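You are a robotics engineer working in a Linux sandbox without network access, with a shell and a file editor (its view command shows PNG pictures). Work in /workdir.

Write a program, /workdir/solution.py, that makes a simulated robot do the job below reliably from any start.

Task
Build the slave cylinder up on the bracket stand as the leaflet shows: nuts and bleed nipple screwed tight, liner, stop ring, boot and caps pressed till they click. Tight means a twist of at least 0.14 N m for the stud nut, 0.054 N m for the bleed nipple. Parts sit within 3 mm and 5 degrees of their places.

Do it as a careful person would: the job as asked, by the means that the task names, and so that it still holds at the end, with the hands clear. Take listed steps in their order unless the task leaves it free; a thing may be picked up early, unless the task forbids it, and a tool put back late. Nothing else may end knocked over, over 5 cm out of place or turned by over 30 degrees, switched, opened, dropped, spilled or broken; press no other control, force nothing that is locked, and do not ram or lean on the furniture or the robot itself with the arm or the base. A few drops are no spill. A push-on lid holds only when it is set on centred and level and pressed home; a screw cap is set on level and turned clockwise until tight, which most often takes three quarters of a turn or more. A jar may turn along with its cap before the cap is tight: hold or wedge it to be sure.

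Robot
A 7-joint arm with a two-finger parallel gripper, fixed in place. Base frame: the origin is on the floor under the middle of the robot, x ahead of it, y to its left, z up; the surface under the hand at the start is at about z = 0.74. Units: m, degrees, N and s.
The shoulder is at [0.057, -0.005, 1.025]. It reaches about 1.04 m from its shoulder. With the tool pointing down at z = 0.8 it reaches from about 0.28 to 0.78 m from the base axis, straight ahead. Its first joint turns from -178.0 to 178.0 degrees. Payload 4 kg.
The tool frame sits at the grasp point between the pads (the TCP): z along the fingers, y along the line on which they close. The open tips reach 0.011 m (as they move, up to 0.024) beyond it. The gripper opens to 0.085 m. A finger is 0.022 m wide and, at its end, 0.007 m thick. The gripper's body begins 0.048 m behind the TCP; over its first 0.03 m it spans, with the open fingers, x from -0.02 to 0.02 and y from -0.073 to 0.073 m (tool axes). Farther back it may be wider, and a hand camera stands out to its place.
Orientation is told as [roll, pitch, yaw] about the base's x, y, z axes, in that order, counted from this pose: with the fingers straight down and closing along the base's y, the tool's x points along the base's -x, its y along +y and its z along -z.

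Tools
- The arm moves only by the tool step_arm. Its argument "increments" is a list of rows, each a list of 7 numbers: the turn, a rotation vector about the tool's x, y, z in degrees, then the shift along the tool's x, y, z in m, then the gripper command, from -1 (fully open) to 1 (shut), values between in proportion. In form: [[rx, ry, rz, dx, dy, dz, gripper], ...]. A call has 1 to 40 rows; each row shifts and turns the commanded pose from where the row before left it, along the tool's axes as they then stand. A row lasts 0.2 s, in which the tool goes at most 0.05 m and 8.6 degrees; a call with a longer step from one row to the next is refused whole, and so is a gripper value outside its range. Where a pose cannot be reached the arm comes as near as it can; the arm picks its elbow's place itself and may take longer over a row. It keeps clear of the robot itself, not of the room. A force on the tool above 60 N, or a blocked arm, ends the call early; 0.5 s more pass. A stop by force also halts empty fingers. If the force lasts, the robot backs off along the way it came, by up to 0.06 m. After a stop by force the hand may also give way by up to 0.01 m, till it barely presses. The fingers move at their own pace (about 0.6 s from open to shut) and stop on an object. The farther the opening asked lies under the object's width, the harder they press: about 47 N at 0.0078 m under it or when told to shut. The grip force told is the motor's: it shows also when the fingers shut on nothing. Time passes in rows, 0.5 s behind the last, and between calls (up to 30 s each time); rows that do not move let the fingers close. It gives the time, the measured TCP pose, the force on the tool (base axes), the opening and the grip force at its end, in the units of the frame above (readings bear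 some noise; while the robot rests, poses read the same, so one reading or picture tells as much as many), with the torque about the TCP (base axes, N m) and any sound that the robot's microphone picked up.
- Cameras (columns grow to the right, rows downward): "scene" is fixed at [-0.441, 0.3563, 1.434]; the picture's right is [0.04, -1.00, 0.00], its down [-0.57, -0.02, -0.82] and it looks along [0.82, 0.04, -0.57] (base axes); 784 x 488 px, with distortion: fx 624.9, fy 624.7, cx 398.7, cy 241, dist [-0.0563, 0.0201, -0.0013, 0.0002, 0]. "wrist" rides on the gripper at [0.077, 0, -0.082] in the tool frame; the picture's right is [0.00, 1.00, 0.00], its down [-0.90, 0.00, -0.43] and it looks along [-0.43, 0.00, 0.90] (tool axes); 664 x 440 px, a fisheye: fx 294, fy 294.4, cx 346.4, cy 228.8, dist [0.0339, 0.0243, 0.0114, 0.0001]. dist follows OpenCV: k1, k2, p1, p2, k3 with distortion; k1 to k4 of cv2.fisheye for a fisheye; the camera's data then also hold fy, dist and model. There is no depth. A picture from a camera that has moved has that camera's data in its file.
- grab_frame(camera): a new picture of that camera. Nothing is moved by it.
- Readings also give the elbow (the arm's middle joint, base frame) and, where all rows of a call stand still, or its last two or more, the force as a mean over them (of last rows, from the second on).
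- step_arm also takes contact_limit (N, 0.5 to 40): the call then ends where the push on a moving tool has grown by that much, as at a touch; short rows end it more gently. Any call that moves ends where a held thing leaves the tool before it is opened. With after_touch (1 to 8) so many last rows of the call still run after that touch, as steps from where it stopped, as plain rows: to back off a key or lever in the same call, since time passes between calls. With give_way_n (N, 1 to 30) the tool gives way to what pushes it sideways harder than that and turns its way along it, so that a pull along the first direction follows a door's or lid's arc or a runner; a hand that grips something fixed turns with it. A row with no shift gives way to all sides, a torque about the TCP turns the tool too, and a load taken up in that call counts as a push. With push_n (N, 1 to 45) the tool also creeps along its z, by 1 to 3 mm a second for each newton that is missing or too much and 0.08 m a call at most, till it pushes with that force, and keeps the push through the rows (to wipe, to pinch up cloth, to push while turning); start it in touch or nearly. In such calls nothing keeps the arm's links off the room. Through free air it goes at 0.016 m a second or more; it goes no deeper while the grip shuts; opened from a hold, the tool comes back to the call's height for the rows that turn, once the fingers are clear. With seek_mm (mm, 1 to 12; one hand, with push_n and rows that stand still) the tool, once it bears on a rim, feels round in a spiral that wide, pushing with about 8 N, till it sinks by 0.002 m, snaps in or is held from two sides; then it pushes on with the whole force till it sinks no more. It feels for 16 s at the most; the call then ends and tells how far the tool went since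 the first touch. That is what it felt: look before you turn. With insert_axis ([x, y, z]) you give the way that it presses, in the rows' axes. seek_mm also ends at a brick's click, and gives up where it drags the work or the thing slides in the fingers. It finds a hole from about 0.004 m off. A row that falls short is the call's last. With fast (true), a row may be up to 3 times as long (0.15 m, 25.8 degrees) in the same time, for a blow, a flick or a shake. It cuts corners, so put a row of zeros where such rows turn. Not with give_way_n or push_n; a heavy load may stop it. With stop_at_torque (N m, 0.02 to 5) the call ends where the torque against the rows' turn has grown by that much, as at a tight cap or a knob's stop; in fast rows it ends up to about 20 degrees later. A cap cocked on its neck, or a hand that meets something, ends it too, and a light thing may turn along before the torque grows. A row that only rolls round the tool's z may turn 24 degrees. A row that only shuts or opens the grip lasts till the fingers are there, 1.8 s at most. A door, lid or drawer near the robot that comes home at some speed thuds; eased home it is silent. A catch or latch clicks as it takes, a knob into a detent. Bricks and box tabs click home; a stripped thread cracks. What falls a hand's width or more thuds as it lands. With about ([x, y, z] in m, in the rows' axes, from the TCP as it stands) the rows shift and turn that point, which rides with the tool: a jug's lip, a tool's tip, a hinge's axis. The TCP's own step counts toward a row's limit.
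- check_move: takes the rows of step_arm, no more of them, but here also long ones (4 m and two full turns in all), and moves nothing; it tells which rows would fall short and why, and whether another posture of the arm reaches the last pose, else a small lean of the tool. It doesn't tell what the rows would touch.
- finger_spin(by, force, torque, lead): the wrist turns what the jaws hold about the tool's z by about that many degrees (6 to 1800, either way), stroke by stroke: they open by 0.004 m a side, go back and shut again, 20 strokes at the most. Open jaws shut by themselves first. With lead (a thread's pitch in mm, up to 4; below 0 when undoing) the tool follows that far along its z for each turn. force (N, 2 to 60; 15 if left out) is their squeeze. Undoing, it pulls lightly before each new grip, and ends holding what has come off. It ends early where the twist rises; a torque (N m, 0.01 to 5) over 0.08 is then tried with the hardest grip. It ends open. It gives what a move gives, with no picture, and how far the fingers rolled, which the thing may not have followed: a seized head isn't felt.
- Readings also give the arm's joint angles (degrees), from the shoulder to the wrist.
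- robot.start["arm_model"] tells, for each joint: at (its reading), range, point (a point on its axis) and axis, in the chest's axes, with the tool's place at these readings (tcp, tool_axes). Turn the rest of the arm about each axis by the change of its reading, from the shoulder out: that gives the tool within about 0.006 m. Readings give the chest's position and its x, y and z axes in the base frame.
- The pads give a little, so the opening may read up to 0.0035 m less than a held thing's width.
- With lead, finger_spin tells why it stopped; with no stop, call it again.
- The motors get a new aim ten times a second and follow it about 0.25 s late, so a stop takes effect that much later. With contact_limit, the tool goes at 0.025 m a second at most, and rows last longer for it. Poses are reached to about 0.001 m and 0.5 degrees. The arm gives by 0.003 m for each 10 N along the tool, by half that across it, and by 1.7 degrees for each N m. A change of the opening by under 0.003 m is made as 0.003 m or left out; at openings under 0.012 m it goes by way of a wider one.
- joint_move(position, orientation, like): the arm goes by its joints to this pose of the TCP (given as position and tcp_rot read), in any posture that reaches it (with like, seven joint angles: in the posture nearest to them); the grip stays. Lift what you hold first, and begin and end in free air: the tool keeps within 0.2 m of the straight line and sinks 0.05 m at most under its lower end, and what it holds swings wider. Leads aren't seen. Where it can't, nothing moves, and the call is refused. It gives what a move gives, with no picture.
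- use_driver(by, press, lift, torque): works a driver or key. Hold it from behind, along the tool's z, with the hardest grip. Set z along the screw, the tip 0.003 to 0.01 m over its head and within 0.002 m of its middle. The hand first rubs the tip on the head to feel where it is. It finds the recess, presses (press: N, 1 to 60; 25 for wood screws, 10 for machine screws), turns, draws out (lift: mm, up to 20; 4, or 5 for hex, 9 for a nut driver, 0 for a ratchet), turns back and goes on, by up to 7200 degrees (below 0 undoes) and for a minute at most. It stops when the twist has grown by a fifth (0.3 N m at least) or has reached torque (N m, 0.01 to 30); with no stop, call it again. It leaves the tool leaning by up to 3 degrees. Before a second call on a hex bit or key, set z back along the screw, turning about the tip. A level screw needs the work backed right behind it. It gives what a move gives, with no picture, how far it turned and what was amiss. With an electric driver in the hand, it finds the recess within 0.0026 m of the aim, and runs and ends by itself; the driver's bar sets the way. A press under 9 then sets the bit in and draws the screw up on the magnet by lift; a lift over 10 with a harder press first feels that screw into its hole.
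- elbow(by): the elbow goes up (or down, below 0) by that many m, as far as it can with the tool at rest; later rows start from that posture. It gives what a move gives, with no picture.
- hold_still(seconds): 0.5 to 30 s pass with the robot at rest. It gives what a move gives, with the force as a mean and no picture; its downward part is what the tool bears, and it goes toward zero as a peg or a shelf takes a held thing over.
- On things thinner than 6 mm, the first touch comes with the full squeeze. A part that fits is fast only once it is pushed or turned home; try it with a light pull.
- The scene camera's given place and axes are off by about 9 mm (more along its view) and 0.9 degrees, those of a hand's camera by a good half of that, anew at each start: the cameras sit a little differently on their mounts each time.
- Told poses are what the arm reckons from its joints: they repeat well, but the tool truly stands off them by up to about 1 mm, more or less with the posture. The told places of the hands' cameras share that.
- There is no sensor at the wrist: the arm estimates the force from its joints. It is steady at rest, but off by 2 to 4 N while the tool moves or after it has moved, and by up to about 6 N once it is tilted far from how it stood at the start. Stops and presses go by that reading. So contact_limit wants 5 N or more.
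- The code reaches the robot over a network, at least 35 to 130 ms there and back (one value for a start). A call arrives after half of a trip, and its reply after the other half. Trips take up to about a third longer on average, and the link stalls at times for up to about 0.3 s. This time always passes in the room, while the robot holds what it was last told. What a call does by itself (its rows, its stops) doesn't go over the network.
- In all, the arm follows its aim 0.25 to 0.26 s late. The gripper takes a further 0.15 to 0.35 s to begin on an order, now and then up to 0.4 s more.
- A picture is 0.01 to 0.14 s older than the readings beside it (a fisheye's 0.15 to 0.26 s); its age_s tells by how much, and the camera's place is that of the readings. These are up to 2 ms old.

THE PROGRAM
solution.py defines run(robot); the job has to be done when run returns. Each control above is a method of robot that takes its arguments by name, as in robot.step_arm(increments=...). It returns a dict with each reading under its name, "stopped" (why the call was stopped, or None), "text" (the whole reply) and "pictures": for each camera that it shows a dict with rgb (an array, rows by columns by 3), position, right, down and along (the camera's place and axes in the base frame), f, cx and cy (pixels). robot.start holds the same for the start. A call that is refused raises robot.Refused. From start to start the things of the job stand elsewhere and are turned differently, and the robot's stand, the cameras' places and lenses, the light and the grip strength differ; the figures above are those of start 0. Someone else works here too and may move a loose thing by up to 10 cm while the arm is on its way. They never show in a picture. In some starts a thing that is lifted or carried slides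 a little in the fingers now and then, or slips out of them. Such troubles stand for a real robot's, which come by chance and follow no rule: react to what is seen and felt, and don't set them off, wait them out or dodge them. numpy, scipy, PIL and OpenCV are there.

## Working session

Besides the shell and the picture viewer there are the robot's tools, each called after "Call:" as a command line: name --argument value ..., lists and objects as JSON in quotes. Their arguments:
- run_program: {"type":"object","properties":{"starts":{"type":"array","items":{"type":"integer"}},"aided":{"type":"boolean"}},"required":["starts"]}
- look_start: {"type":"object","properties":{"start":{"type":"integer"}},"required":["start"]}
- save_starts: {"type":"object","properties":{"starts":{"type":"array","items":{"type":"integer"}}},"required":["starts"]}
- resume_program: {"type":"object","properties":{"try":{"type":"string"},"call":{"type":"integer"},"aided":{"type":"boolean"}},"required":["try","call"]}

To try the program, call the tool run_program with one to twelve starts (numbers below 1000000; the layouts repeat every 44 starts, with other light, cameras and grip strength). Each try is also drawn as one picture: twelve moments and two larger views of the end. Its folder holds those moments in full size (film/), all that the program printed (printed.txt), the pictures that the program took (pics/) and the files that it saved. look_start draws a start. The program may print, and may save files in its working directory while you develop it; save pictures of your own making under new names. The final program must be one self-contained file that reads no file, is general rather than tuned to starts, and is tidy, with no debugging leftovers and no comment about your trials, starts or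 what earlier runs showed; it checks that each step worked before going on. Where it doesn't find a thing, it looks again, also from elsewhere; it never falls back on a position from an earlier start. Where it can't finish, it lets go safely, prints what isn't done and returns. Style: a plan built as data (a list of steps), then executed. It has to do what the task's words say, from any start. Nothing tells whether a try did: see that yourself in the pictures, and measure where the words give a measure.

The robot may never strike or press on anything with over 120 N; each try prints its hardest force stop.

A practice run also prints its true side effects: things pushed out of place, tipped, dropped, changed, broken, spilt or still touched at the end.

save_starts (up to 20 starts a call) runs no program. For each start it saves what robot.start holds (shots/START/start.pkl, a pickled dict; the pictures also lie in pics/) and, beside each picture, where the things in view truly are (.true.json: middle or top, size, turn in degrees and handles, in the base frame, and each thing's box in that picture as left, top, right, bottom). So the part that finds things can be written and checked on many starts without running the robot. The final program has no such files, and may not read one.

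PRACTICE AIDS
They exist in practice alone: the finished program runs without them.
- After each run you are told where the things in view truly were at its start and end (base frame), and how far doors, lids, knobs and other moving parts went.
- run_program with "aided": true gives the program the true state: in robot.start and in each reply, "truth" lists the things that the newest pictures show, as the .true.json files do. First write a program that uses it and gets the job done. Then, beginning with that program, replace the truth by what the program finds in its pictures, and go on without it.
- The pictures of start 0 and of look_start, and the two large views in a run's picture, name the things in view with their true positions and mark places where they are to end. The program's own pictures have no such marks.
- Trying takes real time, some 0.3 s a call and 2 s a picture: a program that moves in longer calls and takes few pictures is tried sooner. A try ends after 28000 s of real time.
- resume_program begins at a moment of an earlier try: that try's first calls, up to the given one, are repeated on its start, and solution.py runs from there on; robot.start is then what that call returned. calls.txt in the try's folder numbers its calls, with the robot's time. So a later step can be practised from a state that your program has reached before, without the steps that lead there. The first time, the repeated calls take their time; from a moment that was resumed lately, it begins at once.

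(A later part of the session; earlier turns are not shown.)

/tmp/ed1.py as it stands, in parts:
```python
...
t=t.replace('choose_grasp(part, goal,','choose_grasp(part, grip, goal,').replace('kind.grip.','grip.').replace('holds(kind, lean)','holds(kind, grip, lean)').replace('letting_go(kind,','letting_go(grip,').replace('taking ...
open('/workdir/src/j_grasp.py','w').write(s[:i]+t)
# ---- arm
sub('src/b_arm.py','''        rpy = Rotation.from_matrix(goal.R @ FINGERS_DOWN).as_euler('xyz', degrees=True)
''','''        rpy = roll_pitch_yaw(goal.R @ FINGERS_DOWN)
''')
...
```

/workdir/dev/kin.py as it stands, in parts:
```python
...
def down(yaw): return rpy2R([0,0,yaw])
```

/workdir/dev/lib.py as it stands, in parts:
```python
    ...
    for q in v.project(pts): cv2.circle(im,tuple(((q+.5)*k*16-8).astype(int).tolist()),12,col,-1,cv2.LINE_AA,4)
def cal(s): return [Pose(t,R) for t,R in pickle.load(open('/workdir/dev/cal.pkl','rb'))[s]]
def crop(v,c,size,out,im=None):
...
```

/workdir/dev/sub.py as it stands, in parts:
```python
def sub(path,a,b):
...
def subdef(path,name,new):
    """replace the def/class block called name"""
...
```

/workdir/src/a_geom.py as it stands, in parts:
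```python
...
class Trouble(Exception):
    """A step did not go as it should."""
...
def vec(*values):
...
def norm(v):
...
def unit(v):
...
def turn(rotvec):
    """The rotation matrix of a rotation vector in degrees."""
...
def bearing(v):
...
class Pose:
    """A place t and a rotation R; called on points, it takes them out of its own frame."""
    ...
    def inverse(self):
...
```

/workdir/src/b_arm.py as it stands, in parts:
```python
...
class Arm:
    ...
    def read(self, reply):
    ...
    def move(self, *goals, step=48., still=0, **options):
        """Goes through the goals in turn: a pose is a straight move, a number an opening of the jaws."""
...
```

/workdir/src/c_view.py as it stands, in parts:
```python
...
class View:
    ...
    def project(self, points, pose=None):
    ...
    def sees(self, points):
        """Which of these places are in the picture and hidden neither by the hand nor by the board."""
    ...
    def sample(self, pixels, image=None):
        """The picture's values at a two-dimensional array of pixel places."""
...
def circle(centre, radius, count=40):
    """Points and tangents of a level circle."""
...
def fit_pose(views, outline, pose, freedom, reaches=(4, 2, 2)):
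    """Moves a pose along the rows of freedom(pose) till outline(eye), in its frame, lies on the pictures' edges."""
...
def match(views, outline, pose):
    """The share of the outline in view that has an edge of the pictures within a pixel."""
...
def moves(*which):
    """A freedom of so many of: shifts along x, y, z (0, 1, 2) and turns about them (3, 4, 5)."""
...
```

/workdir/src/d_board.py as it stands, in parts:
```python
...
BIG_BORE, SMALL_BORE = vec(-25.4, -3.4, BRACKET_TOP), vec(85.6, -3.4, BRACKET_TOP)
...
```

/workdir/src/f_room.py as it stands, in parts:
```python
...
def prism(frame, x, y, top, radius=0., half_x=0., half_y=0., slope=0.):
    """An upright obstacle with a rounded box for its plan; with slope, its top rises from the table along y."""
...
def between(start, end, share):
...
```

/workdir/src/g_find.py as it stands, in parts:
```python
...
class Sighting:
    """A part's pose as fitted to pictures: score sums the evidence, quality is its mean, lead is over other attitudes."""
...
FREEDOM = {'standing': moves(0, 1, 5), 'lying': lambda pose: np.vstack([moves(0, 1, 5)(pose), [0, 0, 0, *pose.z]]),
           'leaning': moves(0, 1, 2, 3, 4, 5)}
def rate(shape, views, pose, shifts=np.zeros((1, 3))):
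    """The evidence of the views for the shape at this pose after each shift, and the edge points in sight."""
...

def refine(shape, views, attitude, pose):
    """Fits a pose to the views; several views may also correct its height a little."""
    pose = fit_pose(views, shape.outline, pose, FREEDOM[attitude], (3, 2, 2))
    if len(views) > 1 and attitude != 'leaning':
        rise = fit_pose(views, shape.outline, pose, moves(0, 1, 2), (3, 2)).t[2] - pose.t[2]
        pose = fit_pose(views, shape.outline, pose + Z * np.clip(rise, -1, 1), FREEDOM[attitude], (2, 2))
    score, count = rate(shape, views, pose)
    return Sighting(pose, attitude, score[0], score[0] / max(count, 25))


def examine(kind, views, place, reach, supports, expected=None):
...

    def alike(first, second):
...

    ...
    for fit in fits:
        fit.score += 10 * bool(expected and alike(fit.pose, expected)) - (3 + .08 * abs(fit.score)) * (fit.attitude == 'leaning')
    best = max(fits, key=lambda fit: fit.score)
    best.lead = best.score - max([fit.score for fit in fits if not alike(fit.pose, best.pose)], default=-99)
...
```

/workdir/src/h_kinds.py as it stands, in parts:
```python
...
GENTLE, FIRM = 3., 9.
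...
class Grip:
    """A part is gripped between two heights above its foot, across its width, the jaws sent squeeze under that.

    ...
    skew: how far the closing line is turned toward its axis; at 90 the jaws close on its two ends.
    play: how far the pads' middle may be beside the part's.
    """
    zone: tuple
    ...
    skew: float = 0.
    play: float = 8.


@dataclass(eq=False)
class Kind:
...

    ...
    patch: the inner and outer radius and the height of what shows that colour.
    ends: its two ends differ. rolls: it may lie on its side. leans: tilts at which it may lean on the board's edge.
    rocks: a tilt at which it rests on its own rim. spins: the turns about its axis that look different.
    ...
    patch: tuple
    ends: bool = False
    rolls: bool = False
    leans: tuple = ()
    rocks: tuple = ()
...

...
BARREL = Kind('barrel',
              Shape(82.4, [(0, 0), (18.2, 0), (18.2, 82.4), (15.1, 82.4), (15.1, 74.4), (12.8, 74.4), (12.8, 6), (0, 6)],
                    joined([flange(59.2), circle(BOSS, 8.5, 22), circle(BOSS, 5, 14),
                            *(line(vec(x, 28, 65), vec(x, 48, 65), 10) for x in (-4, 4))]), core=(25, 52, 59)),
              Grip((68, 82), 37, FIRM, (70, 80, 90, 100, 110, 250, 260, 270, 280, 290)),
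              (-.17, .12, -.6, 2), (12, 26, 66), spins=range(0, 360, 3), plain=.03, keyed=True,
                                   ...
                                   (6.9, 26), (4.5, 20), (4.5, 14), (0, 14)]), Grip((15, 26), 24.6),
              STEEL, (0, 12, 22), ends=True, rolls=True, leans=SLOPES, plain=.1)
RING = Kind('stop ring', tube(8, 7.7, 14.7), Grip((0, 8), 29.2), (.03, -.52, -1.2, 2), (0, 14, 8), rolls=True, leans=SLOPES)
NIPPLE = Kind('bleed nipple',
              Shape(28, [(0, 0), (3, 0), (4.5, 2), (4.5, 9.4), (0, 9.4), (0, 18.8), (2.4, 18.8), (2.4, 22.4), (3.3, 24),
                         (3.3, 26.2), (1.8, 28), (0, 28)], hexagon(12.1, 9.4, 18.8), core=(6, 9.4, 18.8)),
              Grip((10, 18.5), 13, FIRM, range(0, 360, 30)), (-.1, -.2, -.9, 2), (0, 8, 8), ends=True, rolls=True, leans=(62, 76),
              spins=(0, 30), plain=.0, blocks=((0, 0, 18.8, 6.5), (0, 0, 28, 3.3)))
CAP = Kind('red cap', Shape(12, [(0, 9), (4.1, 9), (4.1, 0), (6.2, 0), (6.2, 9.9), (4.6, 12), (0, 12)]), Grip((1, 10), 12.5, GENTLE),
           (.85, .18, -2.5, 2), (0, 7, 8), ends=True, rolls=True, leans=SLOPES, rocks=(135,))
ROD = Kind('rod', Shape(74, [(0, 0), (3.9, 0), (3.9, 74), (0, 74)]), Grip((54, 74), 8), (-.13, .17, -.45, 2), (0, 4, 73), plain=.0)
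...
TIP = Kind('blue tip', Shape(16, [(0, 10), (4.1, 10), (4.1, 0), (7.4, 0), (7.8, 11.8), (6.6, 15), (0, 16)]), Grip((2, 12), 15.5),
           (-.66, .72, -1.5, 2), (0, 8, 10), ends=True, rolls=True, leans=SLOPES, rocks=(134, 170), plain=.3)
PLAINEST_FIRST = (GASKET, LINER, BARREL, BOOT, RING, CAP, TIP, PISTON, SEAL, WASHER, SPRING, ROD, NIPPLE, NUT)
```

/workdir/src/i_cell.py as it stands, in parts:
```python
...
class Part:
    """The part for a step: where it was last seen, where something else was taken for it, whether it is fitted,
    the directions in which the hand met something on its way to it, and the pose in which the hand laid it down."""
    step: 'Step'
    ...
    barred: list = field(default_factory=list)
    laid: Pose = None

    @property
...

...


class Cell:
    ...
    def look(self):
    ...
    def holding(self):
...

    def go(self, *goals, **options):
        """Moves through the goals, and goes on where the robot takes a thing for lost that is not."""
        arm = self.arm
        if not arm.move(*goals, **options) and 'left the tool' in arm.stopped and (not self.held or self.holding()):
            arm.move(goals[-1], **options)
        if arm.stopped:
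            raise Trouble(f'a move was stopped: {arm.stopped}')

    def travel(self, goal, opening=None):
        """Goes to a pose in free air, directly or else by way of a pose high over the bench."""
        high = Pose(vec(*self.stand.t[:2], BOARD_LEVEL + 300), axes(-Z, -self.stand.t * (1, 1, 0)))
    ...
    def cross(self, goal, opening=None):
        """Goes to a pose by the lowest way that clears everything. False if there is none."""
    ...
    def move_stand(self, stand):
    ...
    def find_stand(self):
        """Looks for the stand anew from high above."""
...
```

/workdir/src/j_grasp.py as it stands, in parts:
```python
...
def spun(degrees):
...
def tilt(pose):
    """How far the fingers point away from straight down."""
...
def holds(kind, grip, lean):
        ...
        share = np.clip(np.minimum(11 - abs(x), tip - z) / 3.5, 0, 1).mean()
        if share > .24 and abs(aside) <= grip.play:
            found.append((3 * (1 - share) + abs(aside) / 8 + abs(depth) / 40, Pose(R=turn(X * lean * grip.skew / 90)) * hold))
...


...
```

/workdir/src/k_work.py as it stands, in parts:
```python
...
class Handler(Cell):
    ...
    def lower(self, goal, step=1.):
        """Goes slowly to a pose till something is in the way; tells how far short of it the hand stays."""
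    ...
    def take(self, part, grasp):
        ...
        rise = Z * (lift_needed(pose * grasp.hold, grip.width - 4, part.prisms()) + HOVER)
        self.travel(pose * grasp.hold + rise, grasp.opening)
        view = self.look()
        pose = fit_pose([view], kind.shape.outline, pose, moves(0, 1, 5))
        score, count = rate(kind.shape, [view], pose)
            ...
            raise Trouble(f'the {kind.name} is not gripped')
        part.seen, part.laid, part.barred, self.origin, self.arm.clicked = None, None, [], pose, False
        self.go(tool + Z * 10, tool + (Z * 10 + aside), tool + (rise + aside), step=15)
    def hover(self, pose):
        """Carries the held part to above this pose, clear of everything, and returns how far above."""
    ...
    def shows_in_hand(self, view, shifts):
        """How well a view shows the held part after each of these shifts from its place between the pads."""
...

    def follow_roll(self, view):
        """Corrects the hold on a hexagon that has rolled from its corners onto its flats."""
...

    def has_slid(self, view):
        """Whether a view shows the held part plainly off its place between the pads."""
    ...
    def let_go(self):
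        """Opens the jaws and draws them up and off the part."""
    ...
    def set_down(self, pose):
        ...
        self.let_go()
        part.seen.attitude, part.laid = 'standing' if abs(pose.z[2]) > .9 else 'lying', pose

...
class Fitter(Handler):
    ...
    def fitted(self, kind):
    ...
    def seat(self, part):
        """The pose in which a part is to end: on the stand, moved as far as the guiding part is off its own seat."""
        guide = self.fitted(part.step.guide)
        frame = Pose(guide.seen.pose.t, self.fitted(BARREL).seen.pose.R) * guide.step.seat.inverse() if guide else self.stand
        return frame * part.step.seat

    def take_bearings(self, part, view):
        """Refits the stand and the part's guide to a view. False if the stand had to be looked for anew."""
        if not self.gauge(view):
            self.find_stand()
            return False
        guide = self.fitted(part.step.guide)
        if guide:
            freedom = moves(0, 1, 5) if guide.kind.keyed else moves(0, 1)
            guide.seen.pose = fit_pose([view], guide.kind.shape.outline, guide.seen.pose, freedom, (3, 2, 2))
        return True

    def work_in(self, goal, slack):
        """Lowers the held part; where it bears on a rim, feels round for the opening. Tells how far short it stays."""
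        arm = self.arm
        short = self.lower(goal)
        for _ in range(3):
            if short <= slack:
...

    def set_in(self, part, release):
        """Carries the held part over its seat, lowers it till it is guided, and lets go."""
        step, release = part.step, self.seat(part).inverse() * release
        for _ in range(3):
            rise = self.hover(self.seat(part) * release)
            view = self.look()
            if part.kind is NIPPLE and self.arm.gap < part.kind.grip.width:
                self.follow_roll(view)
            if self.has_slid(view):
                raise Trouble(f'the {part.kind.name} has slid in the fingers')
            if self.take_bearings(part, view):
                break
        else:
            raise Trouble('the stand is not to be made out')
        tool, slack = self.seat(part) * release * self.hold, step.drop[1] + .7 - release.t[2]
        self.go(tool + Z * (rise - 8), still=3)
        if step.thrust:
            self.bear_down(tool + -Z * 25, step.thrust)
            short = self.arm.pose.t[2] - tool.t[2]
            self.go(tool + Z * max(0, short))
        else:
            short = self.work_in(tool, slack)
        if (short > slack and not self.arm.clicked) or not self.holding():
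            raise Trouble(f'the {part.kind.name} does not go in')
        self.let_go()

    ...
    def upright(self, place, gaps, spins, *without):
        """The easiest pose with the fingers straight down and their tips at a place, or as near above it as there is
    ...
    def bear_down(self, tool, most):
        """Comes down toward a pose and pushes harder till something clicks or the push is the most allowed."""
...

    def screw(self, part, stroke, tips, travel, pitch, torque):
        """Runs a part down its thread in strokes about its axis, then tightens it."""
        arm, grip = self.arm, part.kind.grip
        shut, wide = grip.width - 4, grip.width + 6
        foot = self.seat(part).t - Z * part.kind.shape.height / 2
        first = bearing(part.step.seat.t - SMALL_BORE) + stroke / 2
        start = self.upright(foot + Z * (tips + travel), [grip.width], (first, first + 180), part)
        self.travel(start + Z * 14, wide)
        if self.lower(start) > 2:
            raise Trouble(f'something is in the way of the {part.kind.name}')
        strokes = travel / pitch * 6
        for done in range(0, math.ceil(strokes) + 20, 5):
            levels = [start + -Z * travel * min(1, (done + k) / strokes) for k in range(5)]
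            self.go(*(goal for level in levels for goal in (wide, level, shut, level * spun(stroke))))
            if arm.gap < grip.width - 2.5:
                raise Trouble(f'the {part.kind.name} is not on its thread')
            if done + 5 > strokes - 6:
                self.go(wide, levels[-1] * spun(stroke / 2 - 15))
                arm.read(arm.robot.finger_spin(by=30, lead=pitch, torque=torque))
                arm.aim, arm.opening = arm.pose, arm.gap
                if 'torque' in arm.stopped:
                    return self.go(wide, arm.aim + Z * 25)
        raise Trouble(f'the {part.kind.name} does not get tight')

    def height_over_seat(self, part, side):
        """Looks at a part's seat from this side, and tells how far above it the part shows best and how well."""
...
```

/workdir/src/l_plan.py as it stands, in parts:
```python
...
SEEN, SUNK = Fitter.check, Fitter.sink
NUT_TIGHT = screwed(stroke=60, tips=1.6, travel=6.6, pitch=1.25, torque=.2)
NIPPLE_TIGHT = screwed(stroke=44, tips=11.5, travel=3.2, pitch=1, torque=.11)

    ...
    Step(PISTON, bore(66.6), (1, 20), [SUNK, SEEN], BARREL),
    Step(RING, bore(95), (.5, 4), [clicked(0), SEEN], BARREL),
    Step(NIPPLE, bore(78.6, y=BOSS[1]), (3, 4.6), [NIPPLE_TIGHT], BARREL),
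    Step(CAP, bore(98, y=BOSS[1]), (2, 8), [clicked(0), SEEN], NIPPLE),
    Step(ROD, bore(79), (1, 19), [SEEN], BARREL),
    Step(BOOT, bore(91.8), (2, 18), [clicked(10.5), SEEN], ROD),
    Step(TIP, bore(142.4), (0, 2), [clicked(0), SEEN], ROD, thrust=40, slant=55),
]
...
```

```bash
cd /workdir && dev/G 045_start14 "inspect cup" 42 0 150; echo; dev/G 045_start15 "inspect boot" 9 0 150; cat src/d_board.py | sed -n 1,60p; sed -n 75,125p src/f_room.py
```

```text
262 inspect cup seal True standing [328.4 125.9 -7.8] tilt 180 q 0.56 lead 22 err [-0.8 -0.7 0.1] 180 p38
262 grasp_for cup seal None p38
262 grasp_for cup seal None p38
262 grasp_for cup seal skew0 cost 7.9 tilt 30->60 open 36 drop 3.9 p38
268 lower short 0.0 tip [335.2 129.4 -5.2] tilt 30 gap 35.5 sq 0 F [0.5 1.1 0.2] p39
269 ! step_arm stopped in row 2: the held thing left the tool; the commanded pose is now the measured one None
273 ! refused joint_move it found no way there; nothing moved
276 lower short 0.0 tip [301.7 -165.8 9.8] tilt 60 gap 20.4 sq 5 F [0.3 -1.8 -2.7] p39
286 inspect cup seal True lying [302.6 -166.6 12.1] tilt 90 q 0.67 lead 27 err [-0.6 -0.7 -0.8] 90 p41
286 grasp_for cup seal None p41
286 grasp_for cup seal skew0 cost 5.8 tilt 30->60 open 36 drop 4.9 p41
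292 lower short 0.0 tip [303.1 -167.8 7.] tilt 30 gap 36.3 sq 0 F [1.8 1.3 -0.5] p42
293 ! step_arm stopped in row 2: the held thing left the tool; the commanded pose is now the measured one None
299 lower short 0.0 tip [304.9 -172.9 10.2] tilt 60 gap 19.6 sq 6 F [-0.2 -1.3 -3.9] p42
305 inspect cup seal True standing [302.4 -167.6 4.2] tilt 0 q 1.02 lead 40 err [-0.6 -0.8 0.1] 0 p43
305 grasp_for cup seal skew0 cost 2.7 tilt 0->0 open 36 drop 38.7 p43
310 lower short 0.0 tip [302.8 -167.6 3.8] tilt 0 gap 35.5 sq 0 F [0.8 0.5 0.2] p44
314 ! joint_move the held thing left the tool; the commanded pose is now the measured one thud
314 TROUBLE set_in cup seal a move was stopped: the held thing left the tool; the commanded pose is now the measured one | tip [158.1 -35.8 124.6] til
323 inspect cup seal False standing [158. -35.7 4.3] tilt 0 q 0.00 lead 0 err [-10. -16.8 0.] 0 p46
333 find cup seal None standing [174.8 -45.2 4.2] tilt 0 q 0.73 lead 51 err [-0.4 -0.2 0.1] 0 p49
336 inspect cup seal True standing [175.3 -45.4 4.2] tilt 0 q 0.66 lead 23 err [-0.2 0.4 0.1] 0 p50
336 grasp_for cup seal skew0 cost 2.7 tilt 0->0 open 36 drop 38.7 p50
343 lower short 4.5 tip [174.7 -44.3 9.4] tilt 0 gap 36.3 sq 0 F [1.9 0.2 0.4] STOP p51
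343 TROUBLE take cup seal something is in the way of the cup seal | tip [174.7 -44.3 9.4] tilt 0 gap 36.3 sq 0 F [1.9 0.2 0.4] STOP p51 ['[174.9 -45.5
347 inspect cup seal True standing [174.5 -45.3 4.2] tilt 0 q 1.06 lead 36 err [-0.2 -0.4 0.1] 0 p52
347 grasp_for cup seal skew0 cost 2.7 tilt 0->0 open 36 drop 38.7 p52
351 lower short 0.0 tip [174.2 -46.2 5.1] tilt 0 gap 36.3 sq 0 F [1.8 -0.6 -1.8] p53
352 ! step_arm stopped in row 2: the held thing left the tool; the commanded pose is now the measured one None
353 ! step_arm stopped in row 2: the held thing left the tool; the commanded pose is now the measured one None
353 TROUBLE take cup seal a move was stopped: stopped in row 2: the held thing left the tool; the commanded pose is now the measured one | tip [173.9 
357 inspect cup seal True standing [174.7 -45.6 4.2] tilt 0 q 1.07 lead 34 err [0.1 -1.2 0.1] 0 p54
357 grasp_for cup seal skew0 cost 2.7 tilt 0->0 open 36 drop 38.7 p54
362 lower short 4.4 tip [174.6 -44.8 9.3] tilt 0 gap 35.5 sq 0 F [2.5 -0.2 -1.3] STOP p55
362 TROUBLE take cup seal something is in the way of the cup seal | tip [174.6 -44.8 9.3] tilt 0 gap 35.5 sq 0 F [2.5 -0.2 -1.3] STOP p55 ['[175.9 -45
366 inspect cup seal True standing [174.6 -45.6 4.2] tilt 0 q 1.05 lead 41 err [0. -1.4 0.1] 0 p56
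366 grasp_for cup seal None p56
366 grasp_for cup seal skew0 cost 3.0 tilt 20->20 open 36 drop 0.2 p56
372 lower short 0.0 tip [175.9 -45.3 4.7] tilt 20 gap 35.9 sq 0 F [1.9 -0.6 -2.] p57
378 lower short 0.0 tip [302.1 -166.2 4.8] tilt 20 gap 20.4 sq 5 F [2.2 0.8 -0.5] p57
384 inspect cup seal True standing [302. -166. 4.2] tilt 0 q 1.03 lead 39 err [-0.2 -0.2 0.1] 0 p58
384 grasp_for cup seal skew0 cost 2.7 tilt 0->0 open 36 drop 38.7 p58
389 lower short 0.0 tip [301.8 -165.2 4.3] tilt 0 gap 35.9 sq 0 F [2.8 0.5 -1.8] p59

428 inspect boot True standing [359.2 -1.8 18.5] tilt 0 q 0.85 lead 110 err [1.4 1. 0.6] 0 p61
428 grasp_for boot skew0 cost 1.5 tilt 10->10 open 56 drop 2.0 p61
434 lower short 12.2 tip [359.6 -0.7 17.9] tilt 10 gap 56.4 sq 0 F [-0.2 0.2 1.6] STOP p62
434 TROUBLE take boot something is in the way of the boot | tip [359.6 -0.7 17.9] tilt 10 gap 56.4 sq 0 F [-0.2 0.2 1.6] STOP p62 ['[359.5 -0.1 19.1] 
438 inspect boot True standing [358.7 -1. 18.5] tilt 0 q 0.87 lead 123 err [1.2 0.1 0.6] 0 p63
438 grasp_for boot skew0 cost 1.5 tilt 10->10 open 56 drop 2.0 p63
443 lower short 0.0 tip [359.7 -0.7 6.] tilt 10 gap 56.4 sq 0 F [0.7 -0.5 2.] p64
445 ! step_arm stopped in row 1: the held thing left the tool; the commanded pose is now the measured one None
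450 tb boot True m 0.44 seat [-0.9 -0.5 -0.] INHAND [-2.3 -0.5 8.2] tilt 0/0 SLID p65
453 lower short 13.8 tip [84.7 -3.7 110.2] tilt 10 gap 40.0 sq 6 F [0.2 0.3 0.5] STOP p65
# ---------------------------------------------------------------- board and stand

BOARD_LEVEL, BOARD_THICKNESS = 752., 12.
BOARD = (-369.8, 429., -225., 94.3)
STAND_BASE, STAND_BASE_TOP, BRACKET_TOP = (-99.1, 158.8, -70.8, 63.9), 10.8, 68.2
BIG_BORE, SMALL_BORE = vec(-25.4, -3.4, BRACKET_TOP), vec(85.6, -3.4, BRACKET_TOP)
STUDS, STUD_TOP = (42., -38.), 90.


def board_edges(eye):
    return joined(slab_edges(*BOARD, 0, 0, eye, 70))


def base_edges(eye):
    return joined(slab_edges(*STAND_BASE, STAND_BASE_TOP, 0, eye, 36))


def stand_edges(eye):
    return joined([base_edges(eye), circle(BIG_BORE, 40.55, 48), circle(BIG_BORE, 50.4, 48),
                   circle(SMALL_BORE, 19.4, 48)])


def grid(box, pixel):
    x, y = np.meshgrid(np.arange(box[0], box[1], pixel), np.arange(box[2], box[3], pixel))
    return np.dstack([x, y, 0. * x])


def plan_view(view, image, places):
    """An image of the view, read at a grid of places; 0 where they are hidden."""
    pixels = view.project(places)
    shown = view.shows(pixels)
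    return (view.sample(pixels, image).T * shown.T).T, shown


def locate_stand(view):
    """The rough pose of the stand from its blue base, and the share of that base which shows blue."""
    red, green, blue = cv2.GaussianBlur(view.rgb, (0, 0), 1).transpose(2, 0, 1) + 4
    is_blue = ((blue > 1.28 * red) & (blue > 1.08 * green)).astype(np.float32)
    x0, x1, y0, y1 = STAND_BASE
    size, best = (round((x1 - x0) / 3), round((y1 - y0) / 3)), (-1, None)
    for yaw in range(0, 180, 3):
        frame = Pose((*view.pose.t[:2], BOARD_LEVEL + STAND_BASE_TOP), turn(Z * yaw))
        seen, _ = plan_view(view, is_blue, frame(grid((-600, 600, -600, 600), 3)))
        inside, around = (cv2.boxFilter(seen, -1, (size[0] + k, size[1] + k), normalize=False) for k in (0, 12))
        score = inside / (size[0] * size[1]) - (around - inside) / (12 * (size[0] + size[1] + 12))
        row, column = np.unravel_index(score.argmax(), score.shape)
        if score.max() > best[0]:
            best = score.max(), Pose(frame((3 * column - 600, 3 * row - 600, -STAND_BASE_TOP)), frame.R)
    share, middle = best
    if middle.y[:2] @ middle.t[:2] < 0:
        middle = middle * Pose(R=turn(Z * 180))
    return middle * Pose((-(x0 + x1) / 2, -(y0 + y1) / 2, 0)), share


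def wood_colour(views, board):
    readings = [plan_view(view, view.tones + view.wood, board(grid(BOARD, 8))) for view in views]
    return np.median(np.vstack([tones[shown] for tones, shown in readings]), 0)


def sought(view, outline, pose, reach):
def raised(pose, height):
    """The pose lifted to at least this height, and drawn toward or away from the shoulder to stay in reach."""
    lifted = pose + Z * max(0, height - pose.t[2])
    outward = unit((pose.t - WRIST_TO_TCP * pose.z - SHOULDER) * (1, 1, 0))
    for shift in (0, -15, 15, -30, 30, -50, 50, -75, 75, -110, 110):
        if posture(lifted + outward * shift) is not None:
            return lifted + outward * shift
    return None


def board_prisms(board):
    """The bench, the wall beside it, the board and the holders on it, and the spanner."""
    return [slab(board, -900, 900, -900, 900, -BOARD_THICKNESS), slab(board, 660, 900, -900, 900, 900),
            slab(board, *BOARD, 0),
            *(prism(board, x, 35, 7.7, 0, 4.5, 29) for x in (-333, -277)), prism(board, -305, 35, 7.7, 0, 28, 10),
            *(prism(board, x, y, 7.7, 6) for x in (-315, -265) for y in (-65, -120)),
            prism(board, -185, -80, 25, 24), prism(board, -240, -180, 25, 18), prism(board, -240, -180, 121, 10, 35),
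            prism(board, 219, -110, 10, 11), prism(board, 219, 43, 12, 7.5), prism(board, 355, 45, 15, 11)]


def stand_prisms(stand):
    """The stand with its bracket, bolt heads and studs."""
    return [slab(stand, *STAND_BASE, STAND_BASE_TOP), prism(stand, *BIG_BORE, 51),
            prism(stand, 52, -3, BRACKET_TOP, 54, 39), prism(stand, -77, 20, 74, 14), prism(stand, -2, 50, 74, 14),
            *(prism(stand, SMALL_BORE[0] + x, SMALL_BORE[1], STUD_TOP, 4) for x in STUDS)]


def locate_leaflet(views, board):
    """The prism of the leaflet, which leans back from a foot line behind the board."""
    box, pixel = (-560, 620, 90, 300), 3
    table, white, shown = board(grid(box, pixel) - Z * BOARD_THICKNESS), 0, 0
    for view in views:
        colours, seen = plan_view(view, view.tones, table)
        white, shown = white + seen * ((colours[..., 1] > .15) & (colours[..., 1] + colours[..., 2] > .1)), shown + seen
    sheet = cv2.morphologyEx((white > .6 * shown).astype(np.uint8), cv2.MORPH_CLOSE, np.ones((5, 9)))
    count, labels, stats, _ = cv2.connectedComponentsWithStats(sheet)
    if count < 2:
        return slab(board, -560, 620, 300, 500, 240)
    sheet = labels == 1 + stats[1:, cv2.CC_STAT_AREA].argmax()
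    columns = np.flatnonzero(sheet.any(0))
    front = np.c_[columns, sheet.argmax(0)[columns]] * pixel + box[::2]
    best = None
    for yaw in np.arange(-30, 30.1, .5):
        along, across = (front @ turn(Z * yaw)[:2, :2]).T
        foot = np.percentile(across, 5)
        on_line = abs(across - foot) < 4
        if best is None or on_line.sum() > best[0]:
            best = on_line.sum(), yaw, foot, along[across < foot + 25]
    _, yaw, foot, along = best
    return prism(board * Pose(R=turn(Z * yaw)), (along.min() + along.max()) / 2, foot + 97, 240, 0, np.ptp(along) / 2 + 12, 100, 1.5)
```

```bash
cd /workdir && cp -r src /tmp/src_bak4 && cat dev/sub.py && cat > /tmp/e1.py <<'EOF'
import sys; sys.path.insert(0,'/workdir/dev')
from sub import *
K='/workdir/src/k_work.py'; I='/workdir/src/i_cell.py'; G='/workdir/src/g_find.py'; H='/workdir/src/h_kinds.py'; L='/workdir/src/l_plan.py'; J='/workdir/src/j_grasp.py'; F='/workdir/src/f_room.py'
subdef(K,'take_bearings','''    def take_bearings(self, part, view):
        """Refits the stand and the part's guide to a view, which counts for less where the hand lies low and hides them.
        False if the stand had to be looked for anew."""
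        stand = fit_pose([view], self.mounted_edges, self.stand, moves(0, 1, 5), (6, 3, 2, 2))
        shift, low = norm(stand(SMALL_BORE) - self.stand(SMALL_BORE)), tilt(view.tool) > 35
        if match([view], self.mounted_edges, stand) < .3 or low and shift > 4.5:
            self.find_stand()
            return False
        guide, trust = self.fitted(part.step.guide), .15 if low else .5 if shift < 2.5 else 1
        if guide:
            pose, back = stand * self.stand.inverse() * guide.seen.pose, self.stand * stand.inverse()
            pose = back * fit_pose([view], guide.kind.shape.outline, pose, moves(0, 1), (3, 2, 2))
            guide.seen.pose = between(guide.seen.pose, pose, trust / 2 if guide.kind is BARREL else 1)
        self.move_stand(between(self.stand, stand, trust))
        return True
''')
subdef(I,'gauge','')
sub(K,'''        frame = Pose(guide.seen.pose.t, self.fitted(BARREL).seen.pose.R) * guide.step.seat.inverse() if guide else self.stand
''','''        frame = Pose(guide.seen.pose.t, self.stand.R) * guide.step.seat.inverse() if guide else self.stand
''')
subdef(K,'work_in','''    def work_in(self, goal, slack, tries=3):
        """Lowers the held part; where it bears on a rim, feels round for the opening."""
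        arm = self.arm
        self.lower(goal)
        for _ in range(tries):
            if arm.pose.t[2] - goal.t[2] > slack and not arm.clicked:
                arm.aim = arm.pose
                arm.move(still=5, push_n=5, seek_mm=3, insert_axis=(-Z @ arm.aim.R).tolist())
                arm.aim = arm.pose
''')
subdef(K,'set_in','''    def set_in(self, part, release):
        """Carries the held part over its seat, lowers it till it is guided, and lets go."""
        arm, step, release = self.arm, part.step, self.seat(part).inverse() * release
        for _ in range(3):
            rise = self.hover(self.seat(part) * release)
            view = self.look()
            self.check_hold(view)
            if self.take_bearings(part, view):
                break
        else:
            raise Trouble('the stand is not to be made out')
        tool, slack = self.seat(part) * release * self.hold, step.drop[1] + 1.2 - release.t[2]
        self.go(tool + Z * (rise - 8), still=3)
        if step.thrust:
            self.work_in(tool, slack + 1, 1)
            self.bear_down(Pose((*arm.pose.t[:2], tool.t[2] - 25), tool.R), step.thrust)
        else:
            self.work_in(tool, slack)
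        short = arm.pose.t[2] - tool.t[2]
        if step.thrust:
            self.go(tool + Z * max(0, short))
        if (short > slack and not arm.clicked) or not self.holding():
            raise Trouble(f'the {part.kind.name} does not go in')
        self.let_go()
''')
subdef(K,'follow_roll','''    def check_hold(self, view):
        """Makes sure by eye that the part is where it should be between the pads, and the right way up.
        Follows a hexagon that has rolled from its corners onto its flats."""
        kind, pose = self.held.kind, view.tool * self.hold.inverse()
        if kind is NIPPLE and self.arm.gap < kind.grip.width:
            shifts = np.arange(-4.5, 4.6, .3)[:, None] * unit(np.cross(Z, view.tool.y))
            pose += shifts[self.shows_in_hand(view, shifts).argmax()]
            self.hold = pose.inverse() * view.tool
        slides = np.arange(-12, 12.1, .4)
        quality = self.shows_in_hand(view, slides[:, None] * unit(np.cross(pose.t - view.pose.t, view.tool.y)))
        if quality.max() > max(.1, quality[abs(slides) < 1.7].max() + .2):
            raise Trouble(f'the {kind.name} has slid in the fingers')
        if right_way_round(kind, [view], pose) < -6:
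            self.hold = Pose(R=turn(X * 180)) * self.hold
            raise Trouble(f'the {kind.name} is upside down')
''')
subdef(K,'has_slid','')
subdef(K,'screw','''    def screw(self, part, stroke, tips, travel, pitch, torque):
        """Runs a part down its thread in strokes about its axis, pressing it lightly, then tightens it."""
        arm, grip = self.arm, part.kind.grip
        shut, wide = grip.width - 4, grip.width + 6
        foot = self.seat(part).t - Z * part.kind.shape.height / 2
        first = bearing(part.step.seat.t - SMALL_BORE) + stroke / 2
        start = self.upright(foot + Z * tips, [grip.width], (first, first + 180), part)
        pressed, turned = start + -Z * .9, start * spun(stroke)
        self.travel(start + Z * (travel + 14), wide)
        if self.lower(start) > 2:
            raise Trouble(f'something is in the way of the {part.kind.name}')
        strokes = math.ceil(travel / pitch * 6)
        for done in range(5, strokes + 25, 5):
            self.go(*(wide, start, shut, turned + (pressed.t - start.t)) * 5)
            arm.aim += Z * (arm.pose.t[2] - arm.aim.t[2] - .5)
            if arm.gap < grip.width - 2.5:
                raise Trouble(f'the {part.kind.name} is not on its thread')
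            if done > strokes - 6:
                self.go(wide, start * spun(stroke / 2 - 15))
                arm.read(arm.robot.finger_spin(by=30, lead=pitch, torque=torque))
                arm.aim, arm.opening = arm.pose, arm.gap
                if 'torque' in arm.stopped:
                    return self.go(wide, arm.aim + Z * 25)
        raise Trouble(f'the {part.kind.name} does not get tight')
''')
sub(K,'''        pressed, turned = start + -Z * .9, start * spun(stroke)
''','')
sub(K,"turned + (pressed.t - start.t)","start * spun(stroke) + -Z * .95")
sub(K,'''        self.travel(pose * grasp.hold + rise, grasp.opening)
        view = self.look()
''','''        part.barred += [(pose * grasp.hold).z] * 2
        self.travel(pose * grasp.hold + rise, grasp.opening)
        del part.barred[-2:]
        view = self.look()
''')
sub(K,"part.seen, part.laid, part.barred, self.origin, self.arm.clicked = None, None, [], pose, False",
      "part.sure, part.seen, part.laid, part.barred = part.seen.lead > 10, None, None, []\n        self.origin, self.arm.clicked = pose, False")
sub(K,"part.seen.attitude, part.laid = 'standing' if abs(pose.z[2]) > .9 else 'lying', pose","part.seen.attitude, part.laid = 'standing' if abs(pose.z[2]) > .9 else 'lying', pose if part.sure else None")
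sub(I,'''    the directions in which the hand met something on its way to it, and the pose in which the hand laid it down."""''',
'''    the directions in which the hand did not get to it, whether it was plain how it lay when it was taken,
    and then the pose in which the hand laid it down."""''')
sub(I,"    laid: Pose = None\n","    sure: bool = False\n    laid: Pose = None\n")
subdef(I,'go','''    def go(self, *goals, **options):
        """Moves through the goals, and goes on where the robot takes a thing for lost that is not."""
        arm = self.arm
        for rest in (goals, *[goals[-1:]] * 3):
            if arm.move(*rest, **options):
                return
            if 'left the tool' not in arm.stopped or self.held and not self.holding():
                break
        raise Trouble(f'a move was stopped: {arm.stopped}')
''')
sub(G,'''def refine(shape, views, attitude, pose):
    """Fits a pose to the views; several views may also correct its height a little."""
    pose = fit_pose(views, shape.outline, pose, FREEDOM[attitude], (3, 2, 2))
''','''def right_way_round(kind, views, pose):
    """The evidence of the views that the part's hollow end is where this pose has it: that end shows darker than its rim."""
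    score = 0
    for view, end in itertools.product(views, (-1, 1) if kind.mouth else ()):
        radius, hollow_end = kind.mouth
        rings = [circle(Z * end * kind.shape.height / 2, radius * share, 16)[0] for share in (.25, .5, .7, 1.25)]
        if end * unit(view.pose.t - pose.t) @ pose.z > .3 and view.sees(pose(vec(*rings))).mean() > .95:
            light = np.log(view.sample(view.project(pose(vec(*rings)))).clip(0).sum(2) + 20)
            score += 20 * end * hollow_end * np.clip(np.median(light[3]) - np.percentile(light[:3], 20) - .3, -.1, .5)
    return score


def refine(shape, views, attitude, pose):
    """Fits a pose to the views; with several views the fit allows for a little error in their height."""
    pose, rise = fit_pose(views, shape.outline, pose, FREEDOM[attitude], (3, 2, 2)), 0
''')
sub(G,'''        rise = fit_pose(views, shape.outline, pose, moves(0, 1, 2), (3, 2)).t[2] - pose.t[2]
        pose = fit_pose(views, shape.outline, pose + Z * np.clip(rise, -1, 1), FREEDOM[attitude], (2, 2))
    score, count = rate(shape, views, pose)
    return Sighting(pose, attitude,''','''        rise = np.clip(fit_pose(views, shape.outline, pose, moves(0, 1, 2), (3, 2)).t[2] - pose.t[2], -1, 1)
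        pose = fit_pose(views, shape.outline, pose + Z * rise, FREEDOM[attitude], (2, 2))
    score, count = rate(shape, views, pose)
    return Sighting(pose + -Z * max(0, rise - .3), attitude,''')
sub(G,'''        fit.score += 10 * bool(expected and alike(fit.pose, expected)) - (3 + .08 * abs(fit.score)) * (fit.attitude == 'leaning')
''','''        fit.score -= (3 + .08 * abs(fit.score)) * (fit.attitude == 'leaning')
        fit.score += right_way_round(kind, views, fit.pose) + 10 * bool(expected and alike(fit.pose, expected))
''')
sub(H,"    ends: its two ends differ. rolls:","    ends: its two ends differ. mouth: the radius of a deep hollow in one end, and which end (1 top, -1 foot).\n    rolls:")
sub(H,"    ends: bool = False\n","    ends: bool = False\n    mouth: tuple = ()\n")
sub(H,"(0, 7, 8), ends=True, rolls","(0, 7, 8), ends=True, mouth=(4.1, -1), rolls")
sub(H,"(0, 8, 10), ends=True, rolls","(0, 8, 10), ends=True, mouth=(4.1, -1), rolls")
sub(H,"(0, 12, 22), ends=True, rolls","(0, 12, 22), ends=True, mouth=(6.9, 1), rolls")
sub(H,"    play: how far the pads' middle may be beside the part's.\n","    play: how far the pads' middle may be beside the part's. bite: the least share of the zone that the pads must cover.\n")
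sub(H,"    play: float = 8.\n","    play: float = 8.\n    bite: float = .24\n")
sub(H,"Grip((10, 18.5), 13, FIRM, range(0, 360, 30))","Grip((10, 18.5), 13, FIRM, range(0, 360, 30), bite=.5)")
sub(J,"if share > .24 and","if share > grip.bite and")
sub(L,"[clicked(0), SEEN], NIPPLE)","[clicked(0), SEEN], BARREL)")
sub(L,"[clicked(0), SEEN], ROD, thrust","[clicked(0), SEEN], BARREL, thrust")
sub(L,"tips=1.6","tips=2.4"); sub(L,"tips=11.5","tips=12")
sub(F,"prism(board, 355, 45, 15, 11)","prism(board, 355, 45, 16, 12.5)")
EOF
python /tmp/e1.py && sed -i 's/follow_roll=lambda c,\*a:_inhand(c),has_slid=lambda c,r,v:.%s %s.%(r,_inhand(c)),//; s/work_in=lambda c,r,\*a:.short %.1f .%r+_tip(c)/work_in=lambda c,r,g,s,*a:"short %.1f of %.1f "%(c.arm.pose.t[2]-g.t[2],s)+_tip(c)/' dev/hook.py && grep -n "work_in\|gauge" dev/hook.py src/*.py | cut -c1-220; sed -i 's/(fit|take|work_in|bear_down/(fit|take|bear_down/' dev/G; dev/mk.sh src/*.py dev/hook.py
```

```text
def sub(path,a,b):
    path='/workdir/'+path; s=open(path).read(); assert s.count(a)==1,(path,a,s.count(a)); open(path,'w').write(s.replace(a,b))
def subdef(path,name,new):
    """replace the def/class block called name"""
    import re
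    path='/workdir/'+path; L=open(path).read().split('\n'); idx=[i for i,l in enumerate(L) if re.match(r'\s*(def|class) '+name+r'\b',l)]; assert len(idx)==1,(name,idx)
    i=idx[0]; ind=len(L[i])-len(L[i].lstrip()); j=i+1
    while j<len(L) and (not L[j].strip() or len(L[j])-len(L[j].lstrip())>ind): j+=1
    while not L[j-1].strip(): j-=1
    L[i:j]=new.strip('\n').split('\n') if new.strip() else []; open(path,'w').write('\n'.join(L))Traceback (most recent call last):
  File "/tmp/e1.py", line 4, in <module>
    subdef(K,'take_bearings','''    def take_bearings(self, part, view):
    ~~~~~~^^^^^^^^^^^^^^^^^^^^^^^^^^^^^^^^^^^^^^^^^^^^^^^^^^^^^^^^^^^^^^
            """Refits the stand and the part's guide to a view, which counts for less where the hand lies low and hides them.
            ^^^^^^^^^^^^^^^^^^^^^^^^^^^^^^^^^^^^^^^^^^^^^^^^^^^^^^^^^^^^^^^^^^^^^^^^^^^^^^^^^^^^^^^^^^^^^^^^^^^^^^^^^^^^^^^^^
    ...<12 lines>...
            return True
            ^^^^^^^^^^^
    ''')
    ^^^^
  File "/workdir/dev/sub.py", line 6, in subdef
    path='/workdir/'+path; L=open(path).read().split('\n'); idx=[i for i,l in enumerate(L) if re.match(r'\s*(def|class) '+name+r'\b',l)]; assert len(idx)==1,(name,idx)
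                             ~~~~^^^^^^
FileNotFoundError: [Errno 2] No such file or directory: '/workdir//workdir/src/k_work.py'
```

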